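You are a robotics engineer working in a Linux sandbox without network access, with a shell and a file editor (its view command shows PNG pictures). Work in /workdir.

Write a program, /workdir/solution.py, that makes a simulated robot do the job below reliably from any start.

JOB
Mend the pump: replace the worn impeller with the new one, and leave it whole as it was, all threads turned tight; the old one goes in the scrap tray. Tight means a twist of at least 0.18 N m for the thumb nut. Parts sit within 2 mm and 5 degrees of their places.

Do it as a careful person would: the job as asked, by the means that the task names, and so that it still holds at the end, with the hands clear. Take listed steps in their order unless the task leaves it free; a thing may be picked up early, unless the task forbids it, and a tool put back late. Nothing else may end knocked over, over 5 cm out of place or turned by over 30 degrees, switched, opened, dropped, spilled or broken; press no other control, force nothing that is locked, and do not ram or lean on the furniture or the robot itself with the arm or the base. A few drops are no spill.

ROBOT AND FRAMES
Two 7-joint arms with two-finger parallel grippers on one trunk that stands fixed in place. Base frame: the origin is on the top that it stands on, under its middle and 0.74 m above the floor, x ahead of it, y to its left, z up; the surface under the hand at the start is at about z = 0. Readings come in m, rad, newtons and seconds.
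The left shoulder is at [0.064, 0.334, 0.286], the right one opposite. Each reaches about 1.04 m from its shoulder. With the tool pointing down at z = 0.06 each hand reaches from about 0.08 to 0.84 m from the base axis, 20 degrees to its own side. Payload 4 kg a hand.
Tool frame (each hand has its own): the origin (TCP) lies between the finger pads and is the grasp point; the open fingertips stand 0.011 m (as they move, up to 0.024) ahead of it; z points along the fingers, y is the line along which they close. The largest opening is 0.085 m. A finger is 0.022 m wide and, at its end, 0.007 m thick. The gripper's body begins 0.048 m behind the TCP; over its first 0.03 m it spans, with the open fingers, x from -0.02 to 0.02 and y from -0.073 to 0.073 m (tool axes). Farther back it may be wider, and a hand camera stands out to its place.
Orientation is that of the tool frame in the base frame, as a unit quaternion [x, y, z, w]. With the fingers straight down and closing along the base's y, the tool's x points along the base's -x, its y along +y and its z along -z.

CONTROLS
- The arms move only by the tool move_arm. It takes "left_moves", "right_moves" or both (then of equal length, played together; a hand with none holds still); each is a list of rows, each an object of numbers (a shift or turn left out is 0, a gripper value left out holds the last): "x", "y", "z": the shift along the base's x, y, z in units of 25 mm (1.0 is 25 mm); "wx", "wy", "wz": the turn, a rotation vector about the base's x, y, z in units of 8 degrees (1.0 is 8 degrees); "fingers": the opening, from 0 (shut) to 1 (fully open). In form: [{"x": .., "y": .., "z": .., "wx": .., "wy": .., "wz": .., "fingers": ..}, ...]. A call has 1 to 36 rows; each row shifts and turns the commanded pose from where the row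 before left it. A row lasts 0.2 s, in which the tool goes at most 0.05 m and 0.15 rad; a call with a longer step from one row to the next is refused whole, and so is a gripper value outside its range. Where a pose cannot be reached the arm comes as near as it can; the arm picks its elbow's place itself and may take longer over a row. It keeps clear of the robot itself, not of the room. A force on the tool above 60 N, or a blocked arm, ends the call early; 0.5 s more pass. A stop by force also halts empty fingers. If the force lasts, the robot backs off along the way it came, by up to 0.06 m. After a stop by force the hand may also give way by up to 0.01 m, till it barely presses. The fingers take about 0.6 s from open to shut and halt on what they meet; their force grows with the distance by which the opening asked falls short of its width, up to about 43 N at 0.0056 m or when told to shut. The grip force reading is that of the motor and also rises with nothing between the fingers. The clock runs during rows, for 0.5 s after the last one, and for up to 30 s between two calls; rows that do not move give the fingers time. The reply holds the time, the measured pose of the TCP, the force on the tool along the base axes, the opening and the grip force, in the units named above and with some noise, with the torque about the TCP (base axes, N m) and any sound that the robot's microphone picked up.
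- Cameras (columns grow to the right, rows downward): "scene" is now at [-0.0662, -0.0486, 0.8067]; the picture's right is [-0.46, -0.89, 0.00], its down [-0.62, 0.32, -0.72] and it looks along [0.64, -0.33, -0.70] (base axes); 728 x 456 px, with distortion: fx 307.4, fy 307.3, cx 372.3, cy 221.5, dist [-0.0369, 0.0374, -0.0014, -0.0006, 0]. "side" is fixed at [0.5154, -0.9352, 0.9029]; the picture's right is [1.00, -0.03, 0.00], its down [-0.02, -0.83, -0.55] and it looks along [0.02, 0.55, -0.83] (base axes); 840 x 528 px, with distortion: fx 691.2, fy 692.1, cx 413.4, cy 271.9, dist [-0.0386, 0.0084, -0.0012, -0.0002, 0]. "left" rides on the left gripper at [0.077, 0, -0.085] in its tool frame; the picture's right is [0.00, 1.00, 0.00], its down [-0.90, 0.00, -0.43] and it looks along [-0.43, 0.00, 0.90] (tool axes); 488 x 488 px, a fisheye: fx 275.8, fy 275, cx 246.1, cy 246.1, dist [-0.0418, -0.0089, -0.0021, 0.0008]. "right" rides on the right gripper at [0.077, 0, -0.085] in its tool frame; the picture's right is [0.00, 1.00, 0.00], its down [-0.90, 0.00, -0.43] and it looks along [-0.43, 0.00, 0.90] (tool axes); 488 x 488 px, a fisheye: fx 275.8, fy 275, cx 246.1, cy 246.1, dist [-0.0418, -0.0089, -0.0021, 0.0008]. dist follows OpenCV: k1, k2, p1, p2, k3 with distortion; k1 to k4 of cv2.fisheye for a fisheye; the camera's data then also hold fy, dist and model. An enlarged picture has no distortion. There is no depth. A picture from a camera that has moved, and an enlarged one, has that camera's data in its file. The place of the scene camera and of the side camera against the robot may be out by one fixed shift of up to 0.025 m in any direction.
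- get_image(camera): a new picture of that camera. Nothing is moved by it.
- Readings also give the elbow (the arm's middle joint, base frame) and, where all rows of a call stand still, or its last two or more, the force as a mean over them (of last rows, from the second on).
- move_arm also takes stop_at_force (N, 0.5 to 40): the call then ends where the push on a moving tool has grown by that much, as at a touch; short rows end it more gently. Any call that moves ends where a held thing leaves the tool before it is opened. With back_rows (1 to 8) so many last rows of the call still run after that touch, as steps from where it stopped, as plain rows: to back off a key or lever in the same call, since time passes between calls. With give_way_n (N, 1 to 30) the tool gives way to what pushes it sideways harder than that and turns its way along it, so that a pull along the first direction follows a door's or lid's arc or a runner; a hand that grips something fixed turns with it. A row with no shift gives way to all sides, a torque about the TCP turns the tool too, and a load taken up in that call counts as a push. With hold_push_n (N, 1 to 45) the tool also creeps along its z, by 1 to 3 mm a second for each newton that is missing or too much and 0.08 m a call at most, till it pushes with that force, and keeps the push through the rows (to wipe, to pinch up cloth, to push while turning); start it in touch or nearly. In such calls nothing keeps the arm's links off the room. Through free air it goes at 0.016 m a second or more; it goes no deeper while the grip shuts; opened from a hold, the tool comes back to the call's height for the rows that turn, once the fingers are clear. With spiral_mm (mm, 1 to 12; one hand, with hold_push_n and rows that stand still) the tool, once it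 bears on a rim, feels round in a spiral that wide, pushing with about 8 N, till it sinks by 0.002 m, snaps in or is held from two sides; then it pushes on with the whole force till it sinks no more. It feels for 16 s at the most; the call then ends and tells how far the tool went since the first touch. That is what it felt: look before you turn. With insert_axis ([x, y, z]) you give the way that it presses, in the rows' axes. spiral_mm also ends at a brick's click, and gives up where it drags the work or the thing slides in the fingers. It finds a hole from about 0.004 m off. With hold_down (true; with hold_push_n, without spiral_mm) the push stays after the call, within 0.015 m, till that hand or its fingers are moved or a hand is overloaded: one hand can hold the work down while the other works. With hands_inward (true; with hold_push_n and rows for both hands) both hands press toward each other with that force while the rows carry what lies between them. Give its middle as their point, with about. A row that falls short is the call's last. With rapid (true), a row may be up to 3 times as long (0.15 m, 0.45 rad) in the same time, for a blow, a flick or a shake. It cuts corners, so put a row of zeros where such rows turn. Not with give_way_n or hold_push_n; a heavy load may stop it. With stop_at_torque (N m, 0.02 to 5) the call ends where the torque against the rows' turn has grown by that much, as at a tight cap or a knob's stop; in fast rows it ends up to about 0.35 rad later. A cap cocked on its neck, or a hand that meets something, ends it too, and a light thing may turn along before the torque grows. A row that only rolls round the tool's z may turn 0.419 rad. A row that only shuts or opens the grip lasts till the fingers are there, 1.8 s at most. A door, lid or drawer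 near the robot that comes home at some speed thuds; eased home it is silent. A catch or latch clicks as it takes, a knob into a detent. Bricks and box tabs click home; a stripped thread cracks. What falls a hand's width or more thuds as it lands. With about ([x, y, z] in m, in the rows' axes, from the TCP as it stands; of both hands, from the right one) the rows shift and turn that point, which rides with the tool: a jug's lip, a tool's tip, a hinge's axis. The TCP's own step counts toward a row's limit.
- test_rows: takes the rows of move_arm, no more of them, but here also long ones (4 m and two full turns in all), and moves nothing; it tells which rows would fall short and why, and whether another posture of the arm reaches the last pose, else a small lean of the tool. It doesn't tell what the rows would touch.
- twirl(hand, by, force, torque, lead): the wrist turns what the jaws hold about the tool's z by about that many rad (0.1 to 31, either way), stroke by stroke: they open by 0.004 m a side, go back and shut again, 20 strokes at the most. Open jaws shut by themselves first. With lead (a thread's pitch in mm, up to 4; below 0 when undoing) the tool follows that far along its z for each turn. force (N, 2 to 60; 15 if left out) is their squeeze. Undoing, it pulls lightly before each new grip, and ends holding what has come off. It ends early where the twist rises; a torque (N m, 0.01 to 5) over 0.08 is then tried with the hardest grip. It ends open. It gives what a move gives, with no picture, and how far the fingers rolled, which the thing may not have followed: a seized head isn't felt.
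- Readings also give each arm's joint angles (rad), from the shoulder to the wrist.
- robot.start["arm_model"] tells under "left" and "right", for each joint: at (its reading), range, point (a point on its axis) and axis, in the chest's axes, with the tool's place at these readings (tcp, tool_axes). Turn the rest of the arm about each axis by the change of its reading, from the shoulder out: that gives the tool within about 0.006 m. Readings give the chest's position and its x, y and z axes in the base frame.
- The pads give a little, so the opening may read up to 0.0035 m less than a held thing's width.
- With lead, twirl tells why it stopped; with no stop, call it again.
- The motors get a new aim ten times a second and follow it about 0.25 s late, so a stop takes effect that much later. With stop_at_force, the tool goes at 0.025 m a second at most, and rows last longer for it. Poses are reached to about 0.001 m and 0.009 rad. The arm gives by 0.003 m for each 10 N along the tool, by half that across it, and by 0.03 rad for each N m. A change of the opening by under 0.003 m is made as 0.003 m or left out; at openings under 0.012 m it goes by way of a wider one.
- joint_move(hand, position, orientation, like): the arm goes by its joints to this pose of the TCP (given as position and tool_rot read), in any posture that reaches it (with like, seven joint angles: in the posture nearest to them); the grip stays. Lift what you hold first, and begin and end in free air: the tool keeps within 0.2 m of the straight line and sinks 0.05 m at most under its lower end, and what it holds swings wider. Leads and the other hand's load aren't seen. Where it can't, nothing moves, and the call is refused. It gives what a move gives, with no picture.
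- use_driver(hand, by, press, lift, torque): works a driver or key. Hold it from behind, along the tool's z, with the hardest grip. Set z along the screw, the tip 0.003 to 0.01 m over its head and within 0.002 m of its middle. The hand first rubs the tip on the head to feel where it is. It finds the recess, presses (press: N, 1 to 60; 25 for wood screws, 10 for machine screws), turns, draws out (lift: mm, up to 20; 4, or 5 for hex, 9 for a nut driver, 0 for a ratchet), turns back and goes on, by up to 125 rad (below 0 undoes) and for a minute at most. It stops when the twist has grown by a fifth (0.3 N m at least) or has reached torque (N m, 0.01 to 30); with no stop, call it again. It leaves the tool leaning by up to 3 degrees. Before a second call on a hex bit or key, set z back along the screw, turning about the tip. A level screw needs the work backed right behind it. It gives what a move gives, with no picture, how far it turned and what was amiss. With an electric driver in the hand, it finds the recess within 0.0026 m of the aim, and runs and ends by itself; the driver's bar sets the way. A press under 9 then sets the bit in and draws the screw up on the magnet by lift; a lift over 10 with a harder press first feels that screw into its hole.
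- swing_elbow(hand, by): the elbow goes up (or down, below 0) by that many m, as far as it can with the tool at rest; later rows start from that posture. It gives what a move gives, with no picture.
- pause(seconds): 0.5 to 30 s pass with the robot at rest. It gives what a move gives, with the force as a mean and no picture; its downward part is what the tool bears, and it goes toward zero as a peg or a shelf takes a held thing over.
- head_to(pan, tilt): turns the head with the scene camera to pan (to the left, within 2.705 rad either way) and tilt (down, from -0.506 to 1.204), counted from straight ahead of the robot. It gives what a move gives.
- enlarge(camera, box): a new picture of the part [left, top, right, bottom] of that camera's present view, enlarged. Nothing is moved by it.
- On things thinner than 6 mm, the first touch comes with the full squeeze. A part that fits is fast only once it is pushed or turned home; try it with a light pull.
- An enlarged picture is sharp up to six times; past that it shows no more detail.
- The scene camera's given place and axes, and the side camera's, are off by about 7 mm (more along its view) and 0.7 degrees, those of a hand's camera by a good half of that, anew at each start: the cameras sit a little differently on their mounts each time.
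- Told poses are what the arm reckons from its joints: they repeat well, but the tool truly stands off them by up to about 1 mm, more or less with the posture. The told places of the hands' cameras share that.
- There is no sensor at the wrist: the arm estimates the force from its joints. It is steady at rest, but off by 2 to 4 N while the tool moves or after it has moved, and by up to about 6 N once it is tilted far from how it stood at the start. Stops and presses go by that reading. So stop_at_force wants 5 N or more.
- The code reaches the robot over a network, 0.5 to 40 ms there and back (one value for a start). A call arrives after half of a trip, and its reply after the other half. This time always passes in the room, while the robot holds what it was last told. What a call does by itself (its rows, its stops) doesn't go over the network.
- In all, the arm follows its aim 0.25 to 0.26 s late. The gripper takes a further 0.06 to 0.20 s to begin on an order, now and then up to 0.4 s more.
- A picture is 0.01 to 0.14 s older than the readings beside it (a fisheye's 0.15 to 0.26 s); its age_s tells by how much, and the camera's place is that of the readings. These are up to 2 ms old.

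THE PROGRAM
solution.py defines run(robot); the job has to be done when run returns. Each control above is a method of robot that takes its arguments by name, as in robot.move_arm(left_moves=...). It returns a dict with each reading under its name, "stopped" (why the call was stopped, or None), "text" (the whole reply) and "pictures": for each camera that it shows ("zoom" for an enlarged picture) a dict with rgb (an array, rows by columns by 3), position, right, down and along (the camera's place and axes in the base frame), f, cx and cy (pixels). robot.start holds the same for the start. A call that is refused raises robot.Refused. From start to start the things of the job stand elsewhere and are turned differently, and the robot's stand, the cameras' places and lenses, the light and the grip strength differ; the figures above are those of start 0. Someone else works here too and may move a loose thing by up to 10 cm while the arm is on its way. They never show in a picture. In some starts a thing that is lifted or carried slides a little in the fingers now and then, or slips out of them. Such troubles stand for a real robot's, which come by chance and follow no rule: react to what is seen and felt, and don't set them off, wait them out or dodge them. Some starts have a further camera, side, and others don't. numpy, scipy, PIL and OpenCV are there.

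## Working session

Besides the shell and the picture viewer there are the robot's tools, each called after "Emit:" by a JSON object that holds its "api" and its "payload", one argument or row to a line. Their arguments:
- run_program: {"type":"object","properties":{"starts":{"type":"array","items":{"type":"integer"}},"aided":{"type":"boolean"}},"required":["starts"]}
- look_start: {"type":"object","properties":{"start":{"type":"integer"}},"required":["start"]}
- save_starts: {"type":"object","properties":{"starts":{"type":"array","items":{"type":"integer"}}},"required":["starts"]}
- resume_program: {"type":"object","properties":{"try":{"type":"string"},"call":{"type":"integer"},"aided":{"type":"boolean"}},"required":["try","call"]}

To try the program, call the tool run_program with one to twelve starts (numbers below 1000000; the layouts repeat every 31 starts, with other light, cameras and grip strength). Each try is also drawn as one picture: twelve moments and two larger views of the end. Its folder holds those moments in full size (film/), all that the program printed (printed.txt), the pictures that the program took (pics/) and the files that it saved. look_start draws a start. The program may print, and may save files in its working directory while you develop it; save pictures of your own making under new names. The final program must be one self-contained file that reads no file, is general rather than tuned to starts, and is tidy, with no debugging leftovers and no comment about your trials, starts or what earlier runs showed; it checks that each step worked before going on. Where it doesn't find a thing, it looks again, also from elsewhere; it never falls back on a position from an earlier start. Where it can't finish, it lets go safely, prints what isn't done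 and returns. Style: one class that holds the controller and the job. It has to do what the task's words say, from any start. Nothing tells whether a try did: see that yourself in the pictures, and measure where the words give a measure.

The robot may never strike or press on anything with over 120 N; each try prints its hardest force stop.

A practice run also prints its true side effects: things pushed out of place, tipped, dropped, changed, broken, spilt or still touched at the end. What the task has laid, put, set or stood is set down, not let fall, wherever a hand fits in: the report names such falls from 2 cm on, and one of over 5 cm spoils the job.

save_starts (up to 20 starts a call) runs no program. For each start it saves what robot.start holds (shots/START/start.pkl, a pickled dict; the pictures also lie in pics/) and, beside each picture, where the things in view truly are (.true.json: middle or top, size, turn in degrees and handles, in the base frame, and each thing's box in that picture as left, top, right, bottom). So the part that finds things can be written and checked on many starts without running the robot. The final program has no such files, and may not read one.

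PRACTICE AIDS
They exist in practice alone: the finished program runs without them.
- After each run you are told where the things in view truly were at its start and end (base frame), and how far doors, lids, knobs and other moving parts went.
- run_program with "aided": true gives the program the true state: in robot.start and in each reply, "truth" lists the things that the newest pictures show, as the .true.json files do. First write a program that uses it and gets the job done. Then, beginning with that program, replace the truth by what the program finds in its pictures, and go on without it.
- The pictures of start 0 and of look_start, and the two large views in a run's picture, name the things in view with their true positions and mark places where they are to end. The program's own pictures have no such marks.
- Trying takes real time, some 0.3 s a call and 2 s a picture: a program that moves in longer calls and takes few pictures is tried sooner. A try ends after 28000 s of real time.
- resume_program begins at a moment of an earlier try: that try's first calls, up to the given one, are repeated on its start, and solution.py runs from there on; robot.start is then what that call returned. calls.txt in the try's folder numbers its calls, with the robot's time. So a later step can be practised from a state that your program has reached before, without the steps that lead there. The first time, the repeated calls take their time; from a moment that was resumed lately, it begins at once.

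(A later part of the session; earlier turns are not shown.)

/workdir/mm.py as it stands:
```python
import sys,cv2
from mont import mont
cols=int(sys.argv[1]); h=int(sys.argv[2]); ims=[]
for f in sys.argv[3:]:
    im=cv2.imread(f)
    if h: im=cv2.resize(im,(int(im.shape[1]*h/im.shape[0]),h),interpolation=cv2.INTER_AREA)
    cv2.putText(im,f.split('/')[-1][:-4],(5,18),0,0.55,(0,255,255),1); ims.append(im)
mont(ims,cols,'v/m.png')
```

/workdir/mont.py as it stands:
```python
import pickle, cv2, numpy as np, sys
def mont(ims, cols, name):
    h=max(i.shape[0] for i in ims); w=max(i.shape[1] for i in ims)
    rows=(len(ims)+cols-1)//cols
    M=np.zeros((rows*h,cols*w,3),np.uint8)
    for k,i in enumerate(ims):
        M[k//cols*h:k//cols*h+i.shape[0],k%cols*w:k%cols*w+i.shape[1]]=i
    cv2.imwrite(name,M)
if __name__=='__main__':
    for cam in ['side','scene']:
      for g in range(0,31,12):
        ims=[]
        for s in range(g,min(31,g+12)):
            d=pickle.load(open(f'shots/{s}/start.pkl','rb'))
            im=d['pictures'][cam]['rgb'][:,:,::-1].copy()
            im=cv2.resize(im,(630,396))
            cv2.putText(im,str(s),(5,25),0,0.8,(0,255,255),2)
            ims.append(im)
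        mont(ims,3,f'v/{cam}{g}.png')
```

```bash
cd /workdir; ls runs/026_start2 | head -50 | tr '\n' ' '; sed -n '/STEP 3/,$p' runs/026_start2/log.txt | cut -c1-260 | head -120
```

```text
calls.txt f0037.jpg f0131.jpg f0139.jpg f0148.jpg f0242.jpg f0250.jpg f0257.jpg f0273.jpg f0281.jpg f0288.jpg f0302.jpg f0309.jpg f0317.jpg f0325.jpg f0331.jpg f0338.jpg f0346.jpg f0354.jpg f0360.jpg f0367.jpg f0375.jpg f0383.jpg f0390.jpg f0396.jpg f0402.jpg f0410.jpg f0412.jpg f0414.jpg f0423.jpg f0425.jpg f0427.jpg f0436.jpg f0438.jpg f0440.jpg f0449.jpg f0451.jpg f0453.jpg f0463.jpg f0465.jpg f0467.jpg f0476.jpg f0478.jpg f0480.jpg f0489.jpg f0491.jpg f0493.jpg f0500.jpg f0506.jpg f0508.jpg === STEP 3 call 282
 397.7 #282 grasp worn impeller 0 11.2 | [430.7 273.9 104.9] yaw -45 F [ 0.9  0.4 -2.6] w 38.7 j7 -2.203 el [0.24 0.25 0.66] 
 405.1 #288 sight worn impeller [[ 0.2 -0.6 79.5] tilt 0.3 yaw -0.3] 0.84 [0.84] | [524.1 522.9 164.4] yaw -45 F [ 0.5 -1.  -1.4] w 27.5 j7 -1.691 el [0.3  0.36 0.63] 
 409.4 #292 grip worn impeller | [524.3 522.4 118.9] yaw -45 F [1.1 0.4 1.4] w 14.0 j7 -1.662 el [0.32 0.36 0.61] 
 410.1 #293 pull | [524.3 522.4 118.9] yaw -45 F [ 2.4  0.8 -4.1] w 14.0 j7 -1.662 el [0.32 0.36 0.61] 
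 410.8 #294 pull | [524.3 522.3 118.9] yaw -45 F [ 3.3  1.1 -9.8] w 14.0 j7 -1.662 el [0.32 0.36 0.61] 
 411.5 #295 pull | [524.3 522.3 118.9] yaw -45 F [  4.1   1.5 -14.4] w 14.0 j7 -1.662 el [0.32 0.36 0.61] 
 413.0 #296    . | [524.3 522.  125.7] yaw -45 F [ 0.8  0.3 -0.5] w 14.0 j7 -1.667 el [0.32 0.36 0.61] heard: pop 
 413.0 #296 pull | [524.3 522.  125.7] yaw -45 F [ 0.8  0.3 -0.5] w 14.0 j7 -1.667 el [0.32 0.36 0.61] heard: pop 
 422.3 #302 sight tray [[188.    5.1  -1.6] tilt 0.2 yaw -8.0] 0.21 [0.21, 0.21] | [629.5 657.5 113.5] yaw -45 F [ 1.1 -0.1 -0.4] w 14.0 j7 -1.641 el [0.4  0.46 0.5 ] 
 422.3 #302 FIND tray | [629.5 657.5 113.5] yaw -45 F [ 1.1 -0.1 -0.4] w 14.0 j7 -1.641 el [0.4  0.46 0.5 ] 
 427.3 #307 find tray 0.61 [[184.6   4.5   0. ] tilt 0.0 yaw -14.8] | [651.3 661.2 269.9] yaw -45 F [ 0.1 -0.5 -0.7] w 14.0 j7 -1.691 el [0.36 0.45 0.56] 
 429.4 #309 sight tray [[186.7   6.2   0.3] tilt 0.2 yaw -7.9] 0.15 [0.15, 0.15, 0.15, 0.15, 0.15, 0.02] | [651.3 661.2 269.9] yaw -45 F [ 0.1 -0.5 -0.6] w 14.0 j7 -1.691 el [0.36 0.45 0.56] 
 429.4 #309 find tray -0.19 [[ 54.4 212.3   0. ] tilt 0.0 yaw 0.2] | [651.3 661.2 269.9] yaw -45 F [ 0.1 -0.5 -0.6] w 14.0 j7 -1.691 el [0.36 0.45 0.56] 
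 429.4 #309 find tray -0.37 [[137.4  27.9   0. ] tilt 0.0 yaw -29.8] | [651.3 661.2 269.9] yaw -45 F [ 0.1 -0.5 -0.6] w 14.0 j7 -1.691 el [0.36 0.45 0.56] 
 434.9 #315 find tray 0.61 [[188.6   8.4   0. ] tilt 0.0 yaw -14.8] | [651.3 661.1 270. ] yaw -108 F [ 0.3 -0.2 -0.3] w 14.0 j7 -0.862 el [0.32 0.52 0.56] 
 437.0 #317 sight tray [[187.4   4.1  -1.6] tilt 0.3 yaw -7.9] 0.12 [0.12, 0.12, 0.12, 0.12, 0.12, 0.03] | [651.3 661.1 269.9] yaw -108 F [ 0.2 -0.2 -0.3] w 14.0 j7 -0.862 el [0.32 0.52 0.56] 
 437.0 #317 find tray -0.13 [[ 50.4 224.1   0. ] tilt 0.0 yaw 0.2] | [651.3 661.1 269.9] yaw -108 F [ 0.2 -0.2 -0.3] w 14.0 j7 -0.862 el [0.32 0.52 0.56] 
 437.0 #317 find tray -0.3 [[ 267.9 -258.5   -0. ] tilt 0.0 yaw 90.2] | [651.3 661.1 269.9] yaw -108 F [ 0.2 -0.2 -0.3] w 14.0 j7 -0.862 el [0.32 0.52 0.56] 
 444.6 #323 find tray 0.85 [[188.4   5.5   0. ] tilt 0.0 yaw -14.8] | [558.  487.5 269.7] yaw -171 F [ 2.   0.9 -0.7] w 14.0 j7 -0.26 el [0.25 0.53 0.61] 
 446.7 #325 sight tray [[187.    5.7   0. ] tilt 0.0 yaw -7.9] 0.72 [0.72] | [558.  487.5 269.7] yaw -171 F [ 2.   0.7 -0.6] w 14.0 j7 -0.26 el [0.25 0.53 0.61] 
 454.9 #331 sight tray [[186.6   5.7   0.8] tilt 0.2 yaw -7.4] 0.21 [0.21, 0.2] | [629.5 652.5 113.6] yaw -45 F [ 1.1  0.  -0.4] w 14.0 j7 -1.529 el [0.42 0.43 0.48] 
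 454.9 #331 FIND tray | [629.5 652.5 113.6] yaw -45 F [ 1.1  0.  -0.4] w 14.0 j7 -1.529 el [0.42 0.43 0.48] 
 459.9 #336 find tray 0.62 [[187.    5.7   0. ] tilt 0.0 yaw -14.8] | [651.9 658.5 270.2] yaw -45 F [ 0.2 -0.4 -0.2] w 13.5 j7 -1.602 el [0.38 0.43 0.54] 
 462.0 #338 sight tray [[186.6   6.    0.4] tilt 0.2 yaw -7.9] 0.16 [0.16, 0.16, 0.16, 0.12, 0.06, 0.03] | [651.9 658.5 270.2] yaw -45 F [ 0.  -0.4 -0.2] w 13.5 j7 -1.602 el [0.38 0.43 0.54] 
 462.0 #338 find tray -0.21 [[ 52.9 209.7   0. ] tilt 0.0 yaw 0.2] | [651.9 658.5 270.2] yaw -45 F [ 0.  -0.4 -0.2] w 13.5 j7 -1.602 el [0.38 0.43 0.54] 
 462.0 #338 find tray -0.35 [[135.9  25.2   0. ] tilt 0.0 yaw -29.8] | [651.9 658.5 270.2] yaw -45 F [ 0.  -0.4 -0.2] w 13.5 j7 -1.602 el [0.38 0.43 0.54] 
 467.5 #344 find tray 0.61 [[187.    5.7   0. ] tilt 0.0 yaw -14.8] | [652.  658.9 270.3] yaw -108 F [ 0.5 -0.6 -0.2] w 13.5 j7 -0.756 el [0.33 0.49 0.56] 
 469.5 #346 sight tray [[187.2   4.1  -2.7] tilt 0.3 yaw -7.8] 0.15 [0.15, 0.15, 0.15, 0.13, 0.13, 0.03] | [652.  658.9 270.3] yaw -108 F [ 0.5 -0.5  0. ] w 13.5 j7 -0.756 el [0.33 0.49 0.56] 
 469.5 #346 find tray -0.13 [[ 52.8 225.4   0. ] tilt 0.0 yaw 0.2] | [652.  658.9 270.3] yaw -108 F [ 0.5 -0.5  0. ] w 13.5 j7 -0.756 el [0.33 0.49 0.56] 
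 469.5 #346 find tray -0.3 [[ 274.2 -261.2   -0. ] tilt 0.0 yaw 90.2] | [652.  658.9 270.3] yaw -108 F [ 0.5 -0.5  0. ] w 13.5 j7 -0.756 el [0.33 0.49 0.56] 
 477.1 #352 find tray 0.85 [[188.4   5.5   0. ] tilt 0.0 yaw -14.8] | [558.7 487.9 269.8] yaw -171 F [ 0.2  1.  -1.4] w 13.5 j7 -0.25 el [0.25 0.52 0.61] 
 479.2 #354 sight tray [[187.   6.   0.] tilt 0.0 yaw -7.9] 0.75 [0.75] | [558.7 487.9 269.8] yaw -171 F [ 0.3  1.  -1.4] w 13.5 j7 -0.25 el [0.25 0.52 0.61] 
 487.5 #360 sight tray [[187.9   4.6  -1.4] tilt 0.2 yaw -7.6] 0.21 [0.2, 0.21] | [630.1 652.9 114.1] yaw -45 F [ 0.4  1.  -0.7] w 13.5 j7 -1.524 el [0.42 0.43 0.48] 
 487.5 #360 FIND tray | [630.1 652.9 114.1] yaw -45 F [ 0.4  1.  -0.7] w 13.5 j7 -1.524 el [0.42 0.43 0.48] 
 492.5 #365 find tray 0.62 [[187.   6.   0.] tilt 0.0 yaw -14.8] | [652.5 659.  270. ] yaw -45 F [-0.5 -0.2 -0.9] w 13.5 j7 -1.597 el [0.38 0.42 0.55] 
 494.6 #367 sight tray [[186.5   6.    0.3] tilt 0.1 yaw -7.9] 0.15 [0.15, 0.15, 0.15, 0.15, 0.04, 0.03] | [652.5 659.  270. ] yaw -45 F [-0.5 -0.1 -0.9] w 13.5 j7 -1.599 el [0.38 0.42 0.55] 
 494.6 #367 find tray -0.24 [[ 52.8 209.9   0. ] tilt 0.0 yaw 0.2] | [652.5 659.  270. ] yaw -45 F [-0.5 -0.1 -0.9] w 13.5 j7 -1.599 el [0.38 0.42 0.55] 
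 494.6 #367 find tray -0.35 [[135.9  25.5   0. ] tilt 0.0 yaw -29.8] | [652.5 659.  270. ] yaw -45 F [-0.5 -0.1 -0.9] w 13.5 j7 -1.599 el [0.38 0.42 0.55] 
 500.0 #373 find tray 0.6 [[187.   6.   0.] tilt 0.0 yaw -14.8] | [651.9 659.5 270.8] yaw -108 F [ 1.   0.  -0.8] w 13.5 j7 -0.754 el [0.33 0.49 0.56] 
 502.1 #375 sight tray [[186.9   4.2   1.2] tilt 0.4 yaw -7.8] 0.13 [0.13, 0.13, 0.13, 0.12, 0.1, 0.03] | [651.9 659.5 270.8] yaw -108 F [ 1.1  0.  -0.8] w 13.5 j7 -0.754 el [0.33 0.49 0.56] 
 502.1 #375 find tray -0.13 [[ 52.8 225.6   0. ] tilt 0.0 yaw 0.2] | [651.9 659.5 270.8] yaw -108 F [ 1.1  0.  -0.8] w 13.5 j7 -0.754 el [0.33 0.49 0.56] 
 502.1 #375 find tray -0.3 [[ 274.2 -260.9   -0. ] tilt 0.0 yaw 90.2] | [651.9 659.5 270.8] yaw -108 F [ 1.1  0.  -0.8] w 13.5 j7 -0.754 el [0.33 0.49 0.56] 
 509.7 #381 find tray 0.85 [[188.4   5.5   0. ] tilt 0.0 yaw -14.8] | [559.  487.5 270.4] yaw -171 F [ 1.   0.7 -1.2] w 13.5 j7 -0.248 el [0.25 0.52 0.61] 
 511.8 #383 sight tray [[187.    5.5   0. ] tilt 0.0 yaw -7.9] 0.74 [0.74] | [559.  487.5 270.4] yaw -171 F [ 0.9  0.7 -1.2] w 13.5 j7 -0.248 el [0.25 0.52 0.61] 
 516.2 #386    . | [588.9 554.6 233.6] yaw -45 F [ 0.7 -0.4  0.2] w 0.0 j7 -1.587 el [0.36 0.34 0.58] stopped in row 5 (left hand): the held thing left the tool; the commanded p
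 516.2 #386 SLIP worn impeller [[ 68.8 -23.3 194.2] tilt 0.4 yaw -0.5] | [588.9 554.6 233.6] yaw -45 F [ 0.7 -0.4  0.2] w 0.0 j7 -1.587 el [0.36 0.34 0.58] stopped in row 5 (left hand): the held thing left the tool; the commanded p
 517.1 #387    . | [588.8 554.7 233.5] yaw -45 F [0.6 0.  0.4] w 24.8 j7 -1.587 el [0.36 0.34 0.58] heard: thud 
 519.0 #390 sight worn impeller [[ 63.8 -24.3  16. ] tilt 0.0 yaw 40.5] 0.0 [0.0, 0.0] | [588.7 554.4 263.4] yaw -45 F [ 0.1 -0.5 -2.2] w 24.8 j7 -1.609 el [0.35 0.35 0.59] 
 519.0 #390 FIND worn impeller | [588.7 554.4 263.4] yaw -45 F [ 0.1 -0.5 -2.2] w 24.8 j7 -1.609 el [0.35 0.35 0.59] 
 523.1 #394 find worn impeller 0.35 [[-164.   197.8   20. ] tilt 90.0 yaw 15.2] | [588.4 554.3 269.8] yaw -45 F [ 0.8 -0.3 -1.3] w 85.3 j7 -1.613 el [0.35 0.35 0.59] 
 532.8 #396 sight worn impeller [[-169.   184.2   20. ] tilt 90.7 yaw -34.6] 0.46 [0.29, 0.29, 0.23, 0.46, 0.35, 0.36, 0.44] | [588.4 554.3 269.8] yaw -45 F [ 0.9 -0.2 -1.4] w 85.3 j7 -1.613 el [0.35 0.35 0.59] 
 532.8 #396 grasp worn impeller 0 0.0 | [588.4 554.3 269.8] yaw -45 F [ 0.9 -0.2 -1.4] w 85.3 j7 -1.613 el [0.35 0.35 0.59] 
 540.1 #402 sight worn impeller [[-177.3  173.4   20. ] tilt 113.7 yaw 36.9] 0.0 [0.0, 0.0] | [265.1 543.7 160.1] yaw -45 F [ 1.2 -0.4 -0.4] w 85.3 j7 -1.145 el [0.18 0.34 0.69] 
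 540.1 #402 FIND worn impeller | [265.1 543.7 160.1] yaw -45 F [ 1.2 -0.4 -0.4] w 85.3 j7 -1.145 el [0.18 0.34 0.69] 
 545.3 #408 find worn impeller 0.36 [[131.  188.1  20.7] tilt 127.0 yaw -124.8] | [273.7 533.9 270.3] yaw -45 F [ 1.3  0.8 -0.8] w 85.3 j7 -1.583 el [0.06 0.34 0.71] 
 553.9 #410 sight worn impeller [[134.9 185.6  20.7] tilt 118.8 yaw -57.0] 0.29 [0.22, 0.27, 0.29, 0.25, 0.26, 0.23, 0.28] | [273.7 533.8 270.3] yaw -45 F [ 1.3  0.7 -0.8] w 85.3 j7 -1.583 el [0.06 0.34 0.71] 
 553.9 #410 find worn impeller 0.35 [[-347.2  215.4   20. ] tilt 90.0 yaw -104.8] | [273.7 533.8 270.3] yaw -45 F [ 1.3  0.7 -0.8] w 85.3 j7 -1.583 el [0.06 0.34 0.71] 
 556.5 #412 sight worn impeller [[-344.6  212.9   20.1] tilt 98.6 yaw -36.5] 0.34 [0.34, 0.34, 0.31, 0.13, 0.32, 0.29, 0.38] | [273.7 533.8 270.3] yaw -45 F [ 1.4  0.7 -0.8] w 85.3 j7 -1.583 el [0.06 0.34 0.71] 
 556.5 #412 find worn impeller 0.32 [[ 27.5 192.3  20. ] tilt 90.0 yaw 115.2] | [273.7 533.8 270.3] yaw -45 F [ 1.4  0.7 -0.8] w 85.3 j7 -1.583 el [0.06 0.34 0.71] 
 559.4 #414 sight worn impeller [[ 27.1 172.2  20.1] tilt 107.1 yaw -25.7] 0.25 [0.1, 0.22, 0.13, 0.16, 0.23, 0.25, 0.27] | [273.7 533.8 270.3] yaw -45 F [ 1.3  0.6 -0.8] w 85.3 j7 -1.583 el [0.06 0.34 0.71] 
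 567.2 #421 find worn impeller 0.35 [[-277.3  250.9   20. ] tilt 90.0 yaw -44.8] | [273.8 533.5 270.3] yaw -108 F [ 1.6 -0.5 -0.3] w 85.3 j7 -0.476 el [0.06 0.34 0.71] 
 575.7 #423 sight worn impeller [[-274.6  251.    20. ] tilt 77.4 yaw -1.3] 0.42 [0.42, 0.42, 0.31, 0.3, 0.24, 0.38, 0.4] | [273.8 533.5 270.3] yaw -108 F [ 1.5 -0.4 -0.3] w 85.3 j7 -0.476 el [0.06 0.34 0.71] 
 575.7 #423 find worn impeller 0.35 [[106.  181.6  20. ] tilt 90.0 yaw -84.8] | [273.8 533.5 270.3] yaw -108 F [ 1.5 -0.4 -0.3] w 85.3 j7 -0.476 el [0.06 0.34 0.71] 
 579.3 #425 sight worn impeller [[120.3 204.5  20.7] tilt 127.3 yaw 122.5] 0.3 [0.22, 0.27, 0.19, 0.25, 0.3, 0.23, 0.3] | [273.8 533.5 270.3] yaw -108 F [ 1.5 -0.5 -0.3] w 85.3 j7 -0.476 el [0.06 0.34 0.71] 
 579.3 #425 find worn impeller 0.31 [[-147.3  186.6   20. ] tilt 90.0 yaw 115.2] | [273.8 533.5 270.3] yaw -108 F [ 1.5 -0.5 -0.3] w 85.3 j7 -0.476 el [0.06 0.34 0.71] 
 582.0 #427 sight worn impeller [[-142.5  166.3   20. ] tilt 99.3 yaw -65.5] 0.33 [0.3, 0.3, 0.33, 0.09, 0.25, 0.19, 0.37] | [273.8 533.5 270.3] yaw -108 F [ 1.5 -0.4 -0.3] w 85.3 j7 -0.476 el [0.06 0.34 0.71] 
 592.1 #434 find worn impeller 0.35 [[-166.8  204.5   20. ] tilt 90.0 yaw -84.8] | [558.4 486.4 270.3] yaw -171 F [-0.1  0.9 -0.2] w 85.3 j7 0.499 el [0.31 0.3  0.63] 
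 601.7 #436 sight worn impeller [[-161.4  209.7   20.7] tilt 131.0 yaw 53.8] 0.32 [0.31, 0.22, 0.3, 0.08, 0.21, 0.32, 0.3] | [558.4 486.4 270.4] yaw -171 F [ 0.   0.9 -0.3] w 85.3 j7 0.499 el [0.31 0.3  0.63] 
 601.7 #436 find worn impeller 0.34 [[-80.2 187.2  20. ] tilt 90.0 yaw 95.2] | [558.4 486.4 270.4] yaw -171 F [ 0.   0.9 -0.3] w 85.3 j7 0.499 el [0.31 0.3  0.63] 
 605.1 #438 sight worn impeller [[-75.3 180.8  20. ] tilt 85.9 yaw 70.8] 0.29 [0.26, 0.26, 0.27, 0.24, 0.29, 0.2, 0.27] | [558.4 486.4 270.4] yaw -171 F [ 0.   0.7 -0.3] w 85.3 j7 0.499 el [0.31 0.3  0.63] 
 605.1 #438 find worn impeller 0.24 [[ 18.1 289.2  20. ] tilt 90.0 yaw 115.2] | [558.4 486.4 270.4] yaw -171 F [ 0.   0.7 -0.3] w 85.3 j7 0.499 el [0.31 0.3  0.63] 
 608.5 #440 sight worn impeller [[ 74.7 289.2  25. ] tilt 172.8 yaw -140.9] 0.35 [0.19, 0.15, 0.35, 0.18, 0.14, 0.33, 0.35] | [558.4 486.4 270.4] yaw -171 F [ 0.   0.8 -0.3] w 85.3 j7 0.499 el [0.31 0.3  0.63] 
 618.3 #447 find worn impeller 0.35 [[-141.7  210.1   20. ] tilt 90.0 yaw 115.2] | [396.7 366.4 270.1] yaw 126 F [ 0.7 -0.7 -1.3] w 85.3 j7 1.033 el [0.11 0.35 0.7 ] 
 627.5 #449 sight worn impeller [[-143.4  200.3   20.1] tilt 77.2 yaw -42.8] 0.3 [0.2, 0.2, 0.27, 0.24, 0.22, 0.3, 0.29] | [396.7 366.4 270.1] yaw 126 F [ 0.7 -0.6 -1.2] w 85.3 j7 1.033 el [0.11 0.35 0.7 ] 
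 627.5 #449 find worn impeller 0.3 [[ 33.  246.6  20. ] tilt 90.0 yaw -24.8] | [396.7 366.4 270.1] yaw 126 F [ 0.7 -0.6 -1.2] w 85.3 j7 1.033 el [0.11 0.35 0.7 ] 
 631.0 #451 sight worn impeller [[ 31.8 245.4  20. ] tilt 90.0 yaw -4.2] 0.42 [0.42, 0.17, 0.21, 0.24, 0.23, 0.16, 0.42] | [396.7 366.4 270.1] yaw 126 F [ 0.8 -0.6 -1.2] w 85.3 j7 1.033 el [0.11 0.35 0.7 ] 
 631.0 #451 find worn impeller 0.28 [[-49.3 202.   20.7] tilt 127.0 yaw 155.2] | [396.7 366.4 270.1] yaw 126 F [ 0.8 -0.6 -1.2] w 85.3 j7 1.033 el [0.11 0.35 0.7 ] 
 634.3 #453 sight worn impeller [[-55.3 202.   20.7] tilt 130.5 yaw -136.2] 0.42 [0.41, 0.21, 0.13, 0.2, 0.42, 0.42, 0.46] | [396.7 366.4 270.1] yaw 126 F [ 0.7 -0.6 -1.1] w 85.3 j7 1.033 el [0.11 0.35 0.7 ] 
 646.5 #457 ELBOW | [665.3 592.6 270.8] yaw -45 F [ 0.5 -0.3 -1. ] w 85.3 j7 -1.847 el [0.36 0.43 0.56] 
 648.9 #461 find worn impeller 0.29 [[-10.  192.2  20.7] tilt 127.0 yaw 75.2] | [665.3 592.2 270.6] yaw -45 F [ 0.5 -0.4 -1.2] w 85.3 j7 -1.847 el [0.36 0.43 0.56] 
 658.9 #463 sight worn impeller [[-72.9 198.2  20. ] tilt 92.0 yaw 130.9] 0.34 [0.24, 0.31, 0.34, 0.27, 0.19, 0.25, 0.32] | [665.3 592.2 270.6] yaw -45 F [ 0.5 -0.5 -1.2] w 85.3 j7 -1.847 el [0.36 0.43 0.56] 
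 658.9 #463 find worn impeller 0.23 [[ 72.6 189.7  20.7] tilt 127.0 yaw 35.2] | [665.3 592.2 270.6] yaw -45 F [ 0.5 -0.5 -1.2] w 85.3 j7 -1.847 el [0.36 0.43 0.56] 
 661.6 #465 sight worn impeller [[103.  200.   20.7] tilt 130.1 yaw -29.0] 0.3 [0.08, 0.24, 0.2, 0.21, 0.27, 0.3, 0.32] | [665.3 592.2 270.6] yaw -45 F [ 0.5 -0.5 -1.1] w 85.3 j7 -1.847 el [0.36 0.43 0.56] 
 661.6 #465 find worn impeller 0.2 [[ 22.3 190.9  20. ] tilt 90.0 yaw 95.2] | [665.3 592.2 270.6] yaw -45 F [ 0.5 -0.5 -1.1] w 85.3 j7 -1.847 el [0.36 0.43 0.56] 
 664.3 #467 sight worn impeller [[ 23.2 191.7  20. ] tilt 97.0 yaw 88.9] 0.2 [0.2, 0.21] | [665.3 592.2 270.6] yaw -45 F [ 0.5 -0.5 -1.1] w 85.3 j7 -1.847 el [0.36 0.43 0.56] 
 671.8 #474 find worn impeller 0.35 [[-169.3  196.8   20. ] tilt 90.0 yaw -84.8] | [558.9 486.2 270.3] yaw -108 F [ 0.4 -1.   0.6] w 85.3 j7 -1.211 el [0.25 0.48 0.63] 
 682.1 #476 sight worn impeller [[-170.7  201.6   25. ] tilt 170.6 yaw 17.8] 0.34 [0.29, 0.27, 0.22, 0.17, 0.34, 0.18, 0.36] | [559.  486.1 270.3] yaw -108 F [ 0.6 -1.   0.7] w 85.3 j7 -1.211 el [0.25 0.48 0.63] 
 682.1 #476 find worn impeller 0.28 [[ 13.8 265.   20. ] tilt 90.0 yaw -124.8] | [559.  486.1 270.3] yaw -108 F [ 0.6 -1.   0.7] w 85.3 j7 -1.211 el [0.25 0.48 0.63] 
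 685.1 #478 sight worn impeller [[ 72.4 269.2  25. ] tilt 179.0 yaw 123.8] 0.42 [0.19, 0.15, 0.31, 0.31, 0.42, 0.35, 0.43] | [559.  486.1 270.3] yaw -108 F [ 0.6 -1.   0.7] w 85.3 j7 -1.211 el [0.25 0.48 0.63] 
 685.1 #478 find worn impeller 0.27 [[-70.7 194.7  20. ] tilt 90.0 yaw -164.8] | [559.  486.1 270.3] yaw -108 F [ 0.6 -1.   0.7] w 85.3 j7 -1.211 el [0.25 0.48 0.63] 
 687.8 #480 sight worn impeller [[-71.1 191.8  25. ] tilt 176.6 yaw -24.0] 0.27 [0.2, 0.25, 0.2, 0.24, 0.27, 0.12, 0.33] | [558.9 486.1 270.3] yaw -108 F [ 0.4 -1.   0.7] w 85.3 j7 -1.211 el [0.25 0.48 0.63] 
 696.2 #487 find worn impeller 0.33 [[-149.4  210.    20. ] tilt 90.0 yaw 115.2] | [396.  366.6 269.6] yaw -171 F [0.5 0.2 0.1] w 85.3 j7 -0.445 el [0.11 0.46 0.68] 
 705.0 #489 sight worn impeller [[-151.2  197.4   20. ] tilt 81.8 yaw -110.1] 0.26 [0.17, 0.18, 0.26, 0.24, 0.23, 0.24, 0.23] | [396.  366.6 269.6] yaw -171 F [0.6 0.2 0.2] w 85.3 j7 -0.445 el [0.11 0.46 0.68] 
 705.0 #489 find worn impeller 0.28 [[-43.6 192.8  20. ] tilt 90.0 yaw -64.8] | [396.  366.6 269.6] yaw -171 F [0.6 0.2 0.2] w 85.3 j7 -0.445 el [0.11 0.46 0.68] 
 707.9 #491 sight worn impeller [[-41.6 193.2  20. ] tilt 79.4 yaw -54.8] 0.3 [0.24, 0.26, 0.2, 0.17, 0.3, 0.14, 0.32] | [396.  366.6 269.6] yaw -171 F [0.7 0.2 0.1] w 85.3 j7 -0.445 el [0.11 0.46 0.68] 
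 707.9 #491 find worn impeller 0.22 [[  8.9 194.   20.7] tilt 127.0 yaw -4.8] | [396.  366.6 269.6] yaw -171 F [0.7 0.2 0.1] w 85.3 j7 -0.445 el [0.11 0.46 0.68] 
 711.0 #493 sight worn impeller [[-61.1 198.7  20.7] tilt 132.9 yaw -136.7] 0.46 [0.16, 0.28, 0.15, 0.19, 0.19, 0.46, 0.5] | [396.  366.6 269.6] yaw -171 F [0.6 0.2 0. ] w 85.3 j7 -0.445 el [0.11 0.46 0.68] 
 711.0 #493 grasp worn impeller 0 0.0 | [396.  366.6 269.6] yaw -171 F [0.6 0.2 0. ] w 85.3 j7 -0.445 el [0.11 0.46 0.68] 
 720.9 #500 sight worn impeller [[-65.3 185.3  20.7] tilt 141.9 yaw -53.2] 0.0 [0.0, 0.0] | [339.9 628.2 152.1] yaw -45 F [ 2.5 -1.2  0.6] w 85.3 j7 -1.346 el [0.21 0.43 0.67] 
 720.9 #500 FIND worn impeller | [339.9 628.2 152.1] yaw -45 F [ 2.5 -1.2  0.6] w 85.3 j7 -1.346 el [0.21 0.43 0.67] 
 724.9 #504 find worn impeller 0.36 [[  3.7 174.9  20.7] tilt 127.0 yaw -124.8] | [340.5 618.9 269.6] yaw -45 F [ 0.5 -0.3 -0.4] w 85.3 j7 -1.431 el [0.16 0.39 0.69] 
 734.0 #506 sight worn impeller [[  4.2 179.5  20.1] tilt 91.7 yaw -39.7] 0.24 [0.19, 0.19, 0.18, 0.1, 0.24, 0.2, 0.24] | [340.5 618.9 269.6] yaw -45 F [ 0.5 -0.2 -0.3] w 85.3 j7 -1.431 el [0.16 0.39 0.69] 
 734.0 #506 find worn impeller 0.33 [[-325.5  207.4   20.7] tilt 127.0 yaw -124.8] | [340.5 618.9 269.6] yaw -45 F [ 0.5 -0.2 -0.3] w 85.3 j7 -1.431 el [0.16 0.39 0.69] 
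 737.8 #508 sight worn impeller [[-318.4  219.9   15.9] tilt 78.6 yaw -162.4] 0.37 [0.21, 0.29, 0.16, 0.27, 0.2, 0.23, 0.37] | [340.5 618.9 269.6] yaw -45 F [ 0.5 -0.1 -0.4] w 85.3 j7 -1.431 el [0.16 0.39 0.69] 
 737.8 #508 find worn impeller 0.33 [[112.9 186.8  20.7] tilt 127.0 yaw -124.8] | [340.5 618.9 269.6] yaw -45 F [ 0.5 -0.1 -0.4] w 85.3 j7 -1.431 el [0.16 0.39 0.69] 
 740.8 #510 sight worn impeller [[119.9 205.3  20. ] tilt 75.8 yaw 156.3] 0.41 [0.23, 0.22, 0.23, 0.41, 0.25, 0.21, 0.43] | [340.5 618.9 269.6] yaw -45 F [ 0.7 -0.1 -0.4] w 85.3 j7 -1.431 el [0.16 0.39 0.69] 
 748.2 #517 find worn impeller 0.39 [[-80.4 168.2  20. ] tilt 90.0 yaw -84.8] | [340.6 618.8 269.4] yaw -108 F [0.2 0.2 1. ] w 85.3 j7 -0.609 el [0.1  0.45 0.69] 
 757.5 #519 sight worn impeller [[-88.1 185.4  20.1] tilt 80.0 yaw -158.3] 0.34 [0.3, 0.3, 0.33, 0.23, 0.27, 0.34, 0.31] | [340.6 618.8 269.4] yaw -108 F [0.2 0.1 0.8] w 85.3 j7 -0.609 el [0.1  0.45 0.69] 
 757.5 #519 find worn impeller 0.33 [[ -3.5 192.5  20.7] tilt 127.0 yaw -44.8] | [340.6 618.8 269.4] yaw -108 F [0.2 0.1 0.8] w 85.3 j7 -0.609 el [0.1  0.45 0.69] 
 761.4 #521 sight worn impeller [[ -5.8 190.8  20.8] tilt 143.3 yaw 0.4] 0.34 [0.32, 0.32, 0.34, 0.31, 0.29, 0.33, 0.35] | [340.6 618.8 269.4] yaw -108 F [0.3 0.1 0.9] w 85.3 j7 -0.609 el [0.1  0.45 0.69] 
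 761.4 #521 find worn impeller 0.31 [[125.2 201.9  20.7] tilt 127.0 yaw -84.8] | [340.6 618.8 269.4] yaw -108 F [0.3 0.1 0.9] w 85.3 j7 -0.609 el [0.1  0.45 0.69] 
 765.0 #523 sight worn impeller [[126.  220.9  20. ] tilt 86.7 yaw 153.7] 0.41 [0.23, 0.18, 0.21, 0.27, 0.2, 0.41, 0.39] | [340.6 618.8 269.4] yaw -108 F [0.3 0.1 0.9] w 85.3 j7 -0.609 el [0.1  0.45 0.69] 
 775.3 #530 find worn impeller 0.39 [[-81.8 176.4  20. ] tilt 90.0 yaw -84.8] | [558.4 485.7 269.4] yaw -171 F [ 0.5 -0.7 -0.3] w 85.3 j7 -0.276 el [0.25 0.53 0.6 ] 
 784.9 #532 sight worn impeller [[-76.7 181.1  20.1] tilt 86.9 yaw 6.5] 0.3 [0.27, 0.29, 0.16, 0.3, 0.2, 0.25, 0.32] | [558.4 485.8 269.4] yaw -171 F [ 0.5 -0.7 -0.3] w 85.3 j7 -0.276 el [0.25 0.53 0.6 ] 
 784.9 #532 find worn impeller 0.35 [[-166.8  204.5   20. ] tilt 90.0 yaw -84.8] | [558.4 485.8 269.4] yaw -171 F [ 0.5 -0.7 -0.3] w 85.3 j7 -0.276 el [0.25 0.53 0.6 ] 
 788.0 #534 sight worn impeller [[-169.9  208.    25. ] tilt 172.9 yaw 129.8] 0.29 [0.26, 0.2, 0.26, 0.07, 0.29, 0.24, 0.31] | [558.4 485.7 269.4] yaw -171 F [ 0.5 -0.7 -0.5] w 85.3 j7 -0.276 el [0.25 0.53 0.6 ] 
 788.0 #534 find worn impeller 0.33 [[-102.3  205.6    0. ] tilt 0.0 yaw -44.8] | [558.4 485.7 269.4] yaw -171 F [ 0.5 -0.7 -0.5] w 85.3 j7 -0.276 el [0.25 0.53 0.6 ] 
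 791.4 #536 sight worn impeller [[-77.2 180.9  20.1] tilt 86.3 yaw -27.9] 0.29 [0.21, 0.27, 0.26, 0.21, 0.29, 0.28, 0.3] | [558.4 485.8 269.4] yaw -171 F [ 0.6 -0.8 -0.4] w 85.3 j7 -0.276 el [0.25 0.53 0.6 ] 
 800.3 #543 find worn impeller 0.35 [[-141.7  212.6   20. ] tilt 90.0 yaw 115.2] | [395.2 365.9 269.3] yaw 126 F [ 0.9  0.8 -0.9] w 85.3 j7 0.339 el [0.14 0.55 0.64] 
```

View /workdir/runs/026_start2/film.png

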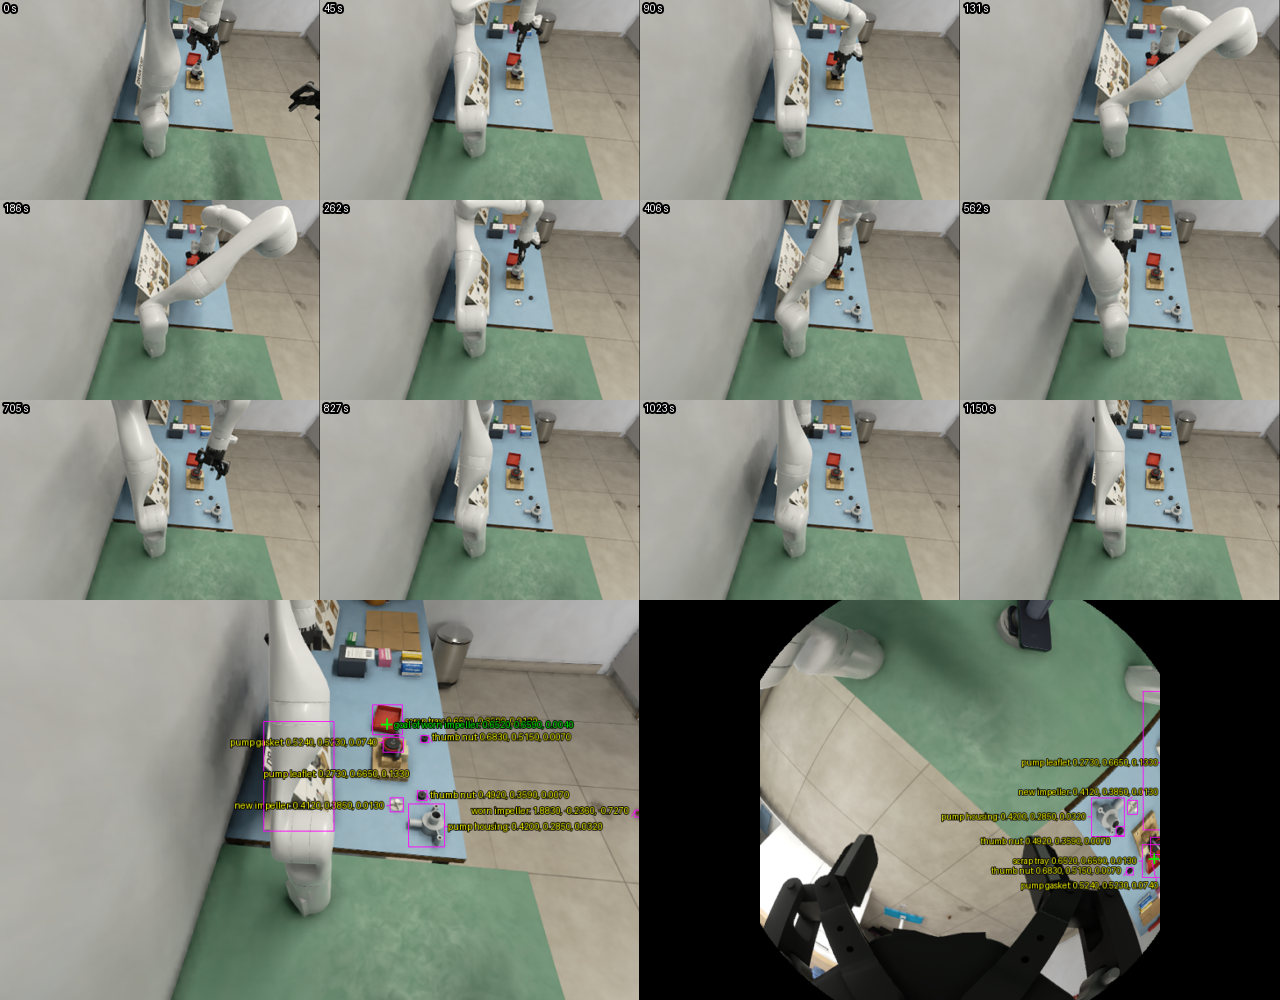

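```bash
cd /workdir; R=runs/026_start2; python3 mm.py 3 420 $R/f0302.jpg $R/f0309.jpg $R/f0325.jpg $R/f0396.jpg $R/f0402.jpg $R/f0493.jpg; grep -h "sight tray" runs/026_start{10,13,7}/log.txt | cut -c1-200; grep -n "N \|force" $R/trace.txt | grep -i "stopped" | cut -c1-300 | tail -8
```

```text
 419.6 #291 sight tray [[182.2 -49.8  -0.2] tilt 0.1 yaw 154.7] 0.75 [0.75] | [ 640.  -635.3  113.3] yaw 45 F [ 2.4 -2.9  3.9] w 14.1 j7 -1.74 el [ 0.39 -0.47  0.51] 
 436.7 #308 sight tray [[215.7  26.4   0.1] tilt 0.0 yaw 154.5] 0.82 [0.82] | [ 748.3 -565.8  112.3] yaw 45 F [ 1.5  0.2 -0.1] w 14.1 j7 -1.866 el [ 0.43 -0.41  0.47] 
 460.9 #306 sight tray [[202.3 -70.5  -0. ] tilt 0.3 yaw 157.9] 0.78 [0.78] | [ 629.6 -596.1  114.1] yaw 45 F [ 0.6  1.2 -0.8] w 14.0 j7 -2.157 el [ 0.34 -0.54  0.52] 
 464.2 #311 sight tray [[202.2 -70.4  -0.2] tilt 0.5 yaw 157.9] 0.75 [0.75] | [ 635.8 -592.7  113.8] yaw 45 F [-0.6 -0.1 -0.6] w 14.0 j7 -2.161 el [ 0.34 -0.54  0.52] 
120:135 move_arm 16 {'z': -0.07} t 202.9 [0.4924, 0.3582, 0.0243] F [0.5, -0.7, 1.7] T [0.15, 0.21, 0.17] w 0.0253 gf 50.0 q [-0.021, 0.709, 0.066, 1.906, -0.079, 0.529, -2.213] [] stopped in row 12 (left hand): the force on the tool changed by as much as was asked; the 
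225:246 move_arm 16 {'z': -0.08} t 360.8 [0.6845, 0.5146, 0.0247] F [1.0, 1.2, 1.2] T [-0.06, 0.19, 0.24] w 0.0255 gf 50.0 q [-0.129, 1.11, 0.41, 0.969, -0.407, 1.134, -1.854] [] stopped in row 13 (left hand): the force on the tool changed by as much as was asked; the 
250:277 move_arm 16 {'z': -0.07} t 393.5 [0.4306, 0.2738, 0.0602] F [0.8, 0.7, 0.0] T [-0.06, 0.19, 0.27] w 0.028 gf 50.3 q [0.394, 0.565, 0.339, 2.087, -0.354, 0.541, -2.147] [] stopped in row 12 (left hand): the force on the tool changed by as much as was asked; the 
581:730 move_arm 1 {'x': -0.12, 'y': -0.03, 'z': -0.77, 'wx': -0.13, 'wy': -0.04, 'wz': -0.15} t 1145.8 [0.3839, 0.7707, 0.1755] F [-1.1, -3.5, 8.4] T [0.29, 0.09, 0.44] w 0.086 gf 2.3 q [-0.822, 0.656, 0.192, 1.365, -0.113, 1.108, -1.363] [] stopped in row 1 (left hand): the force on the tool passe
```

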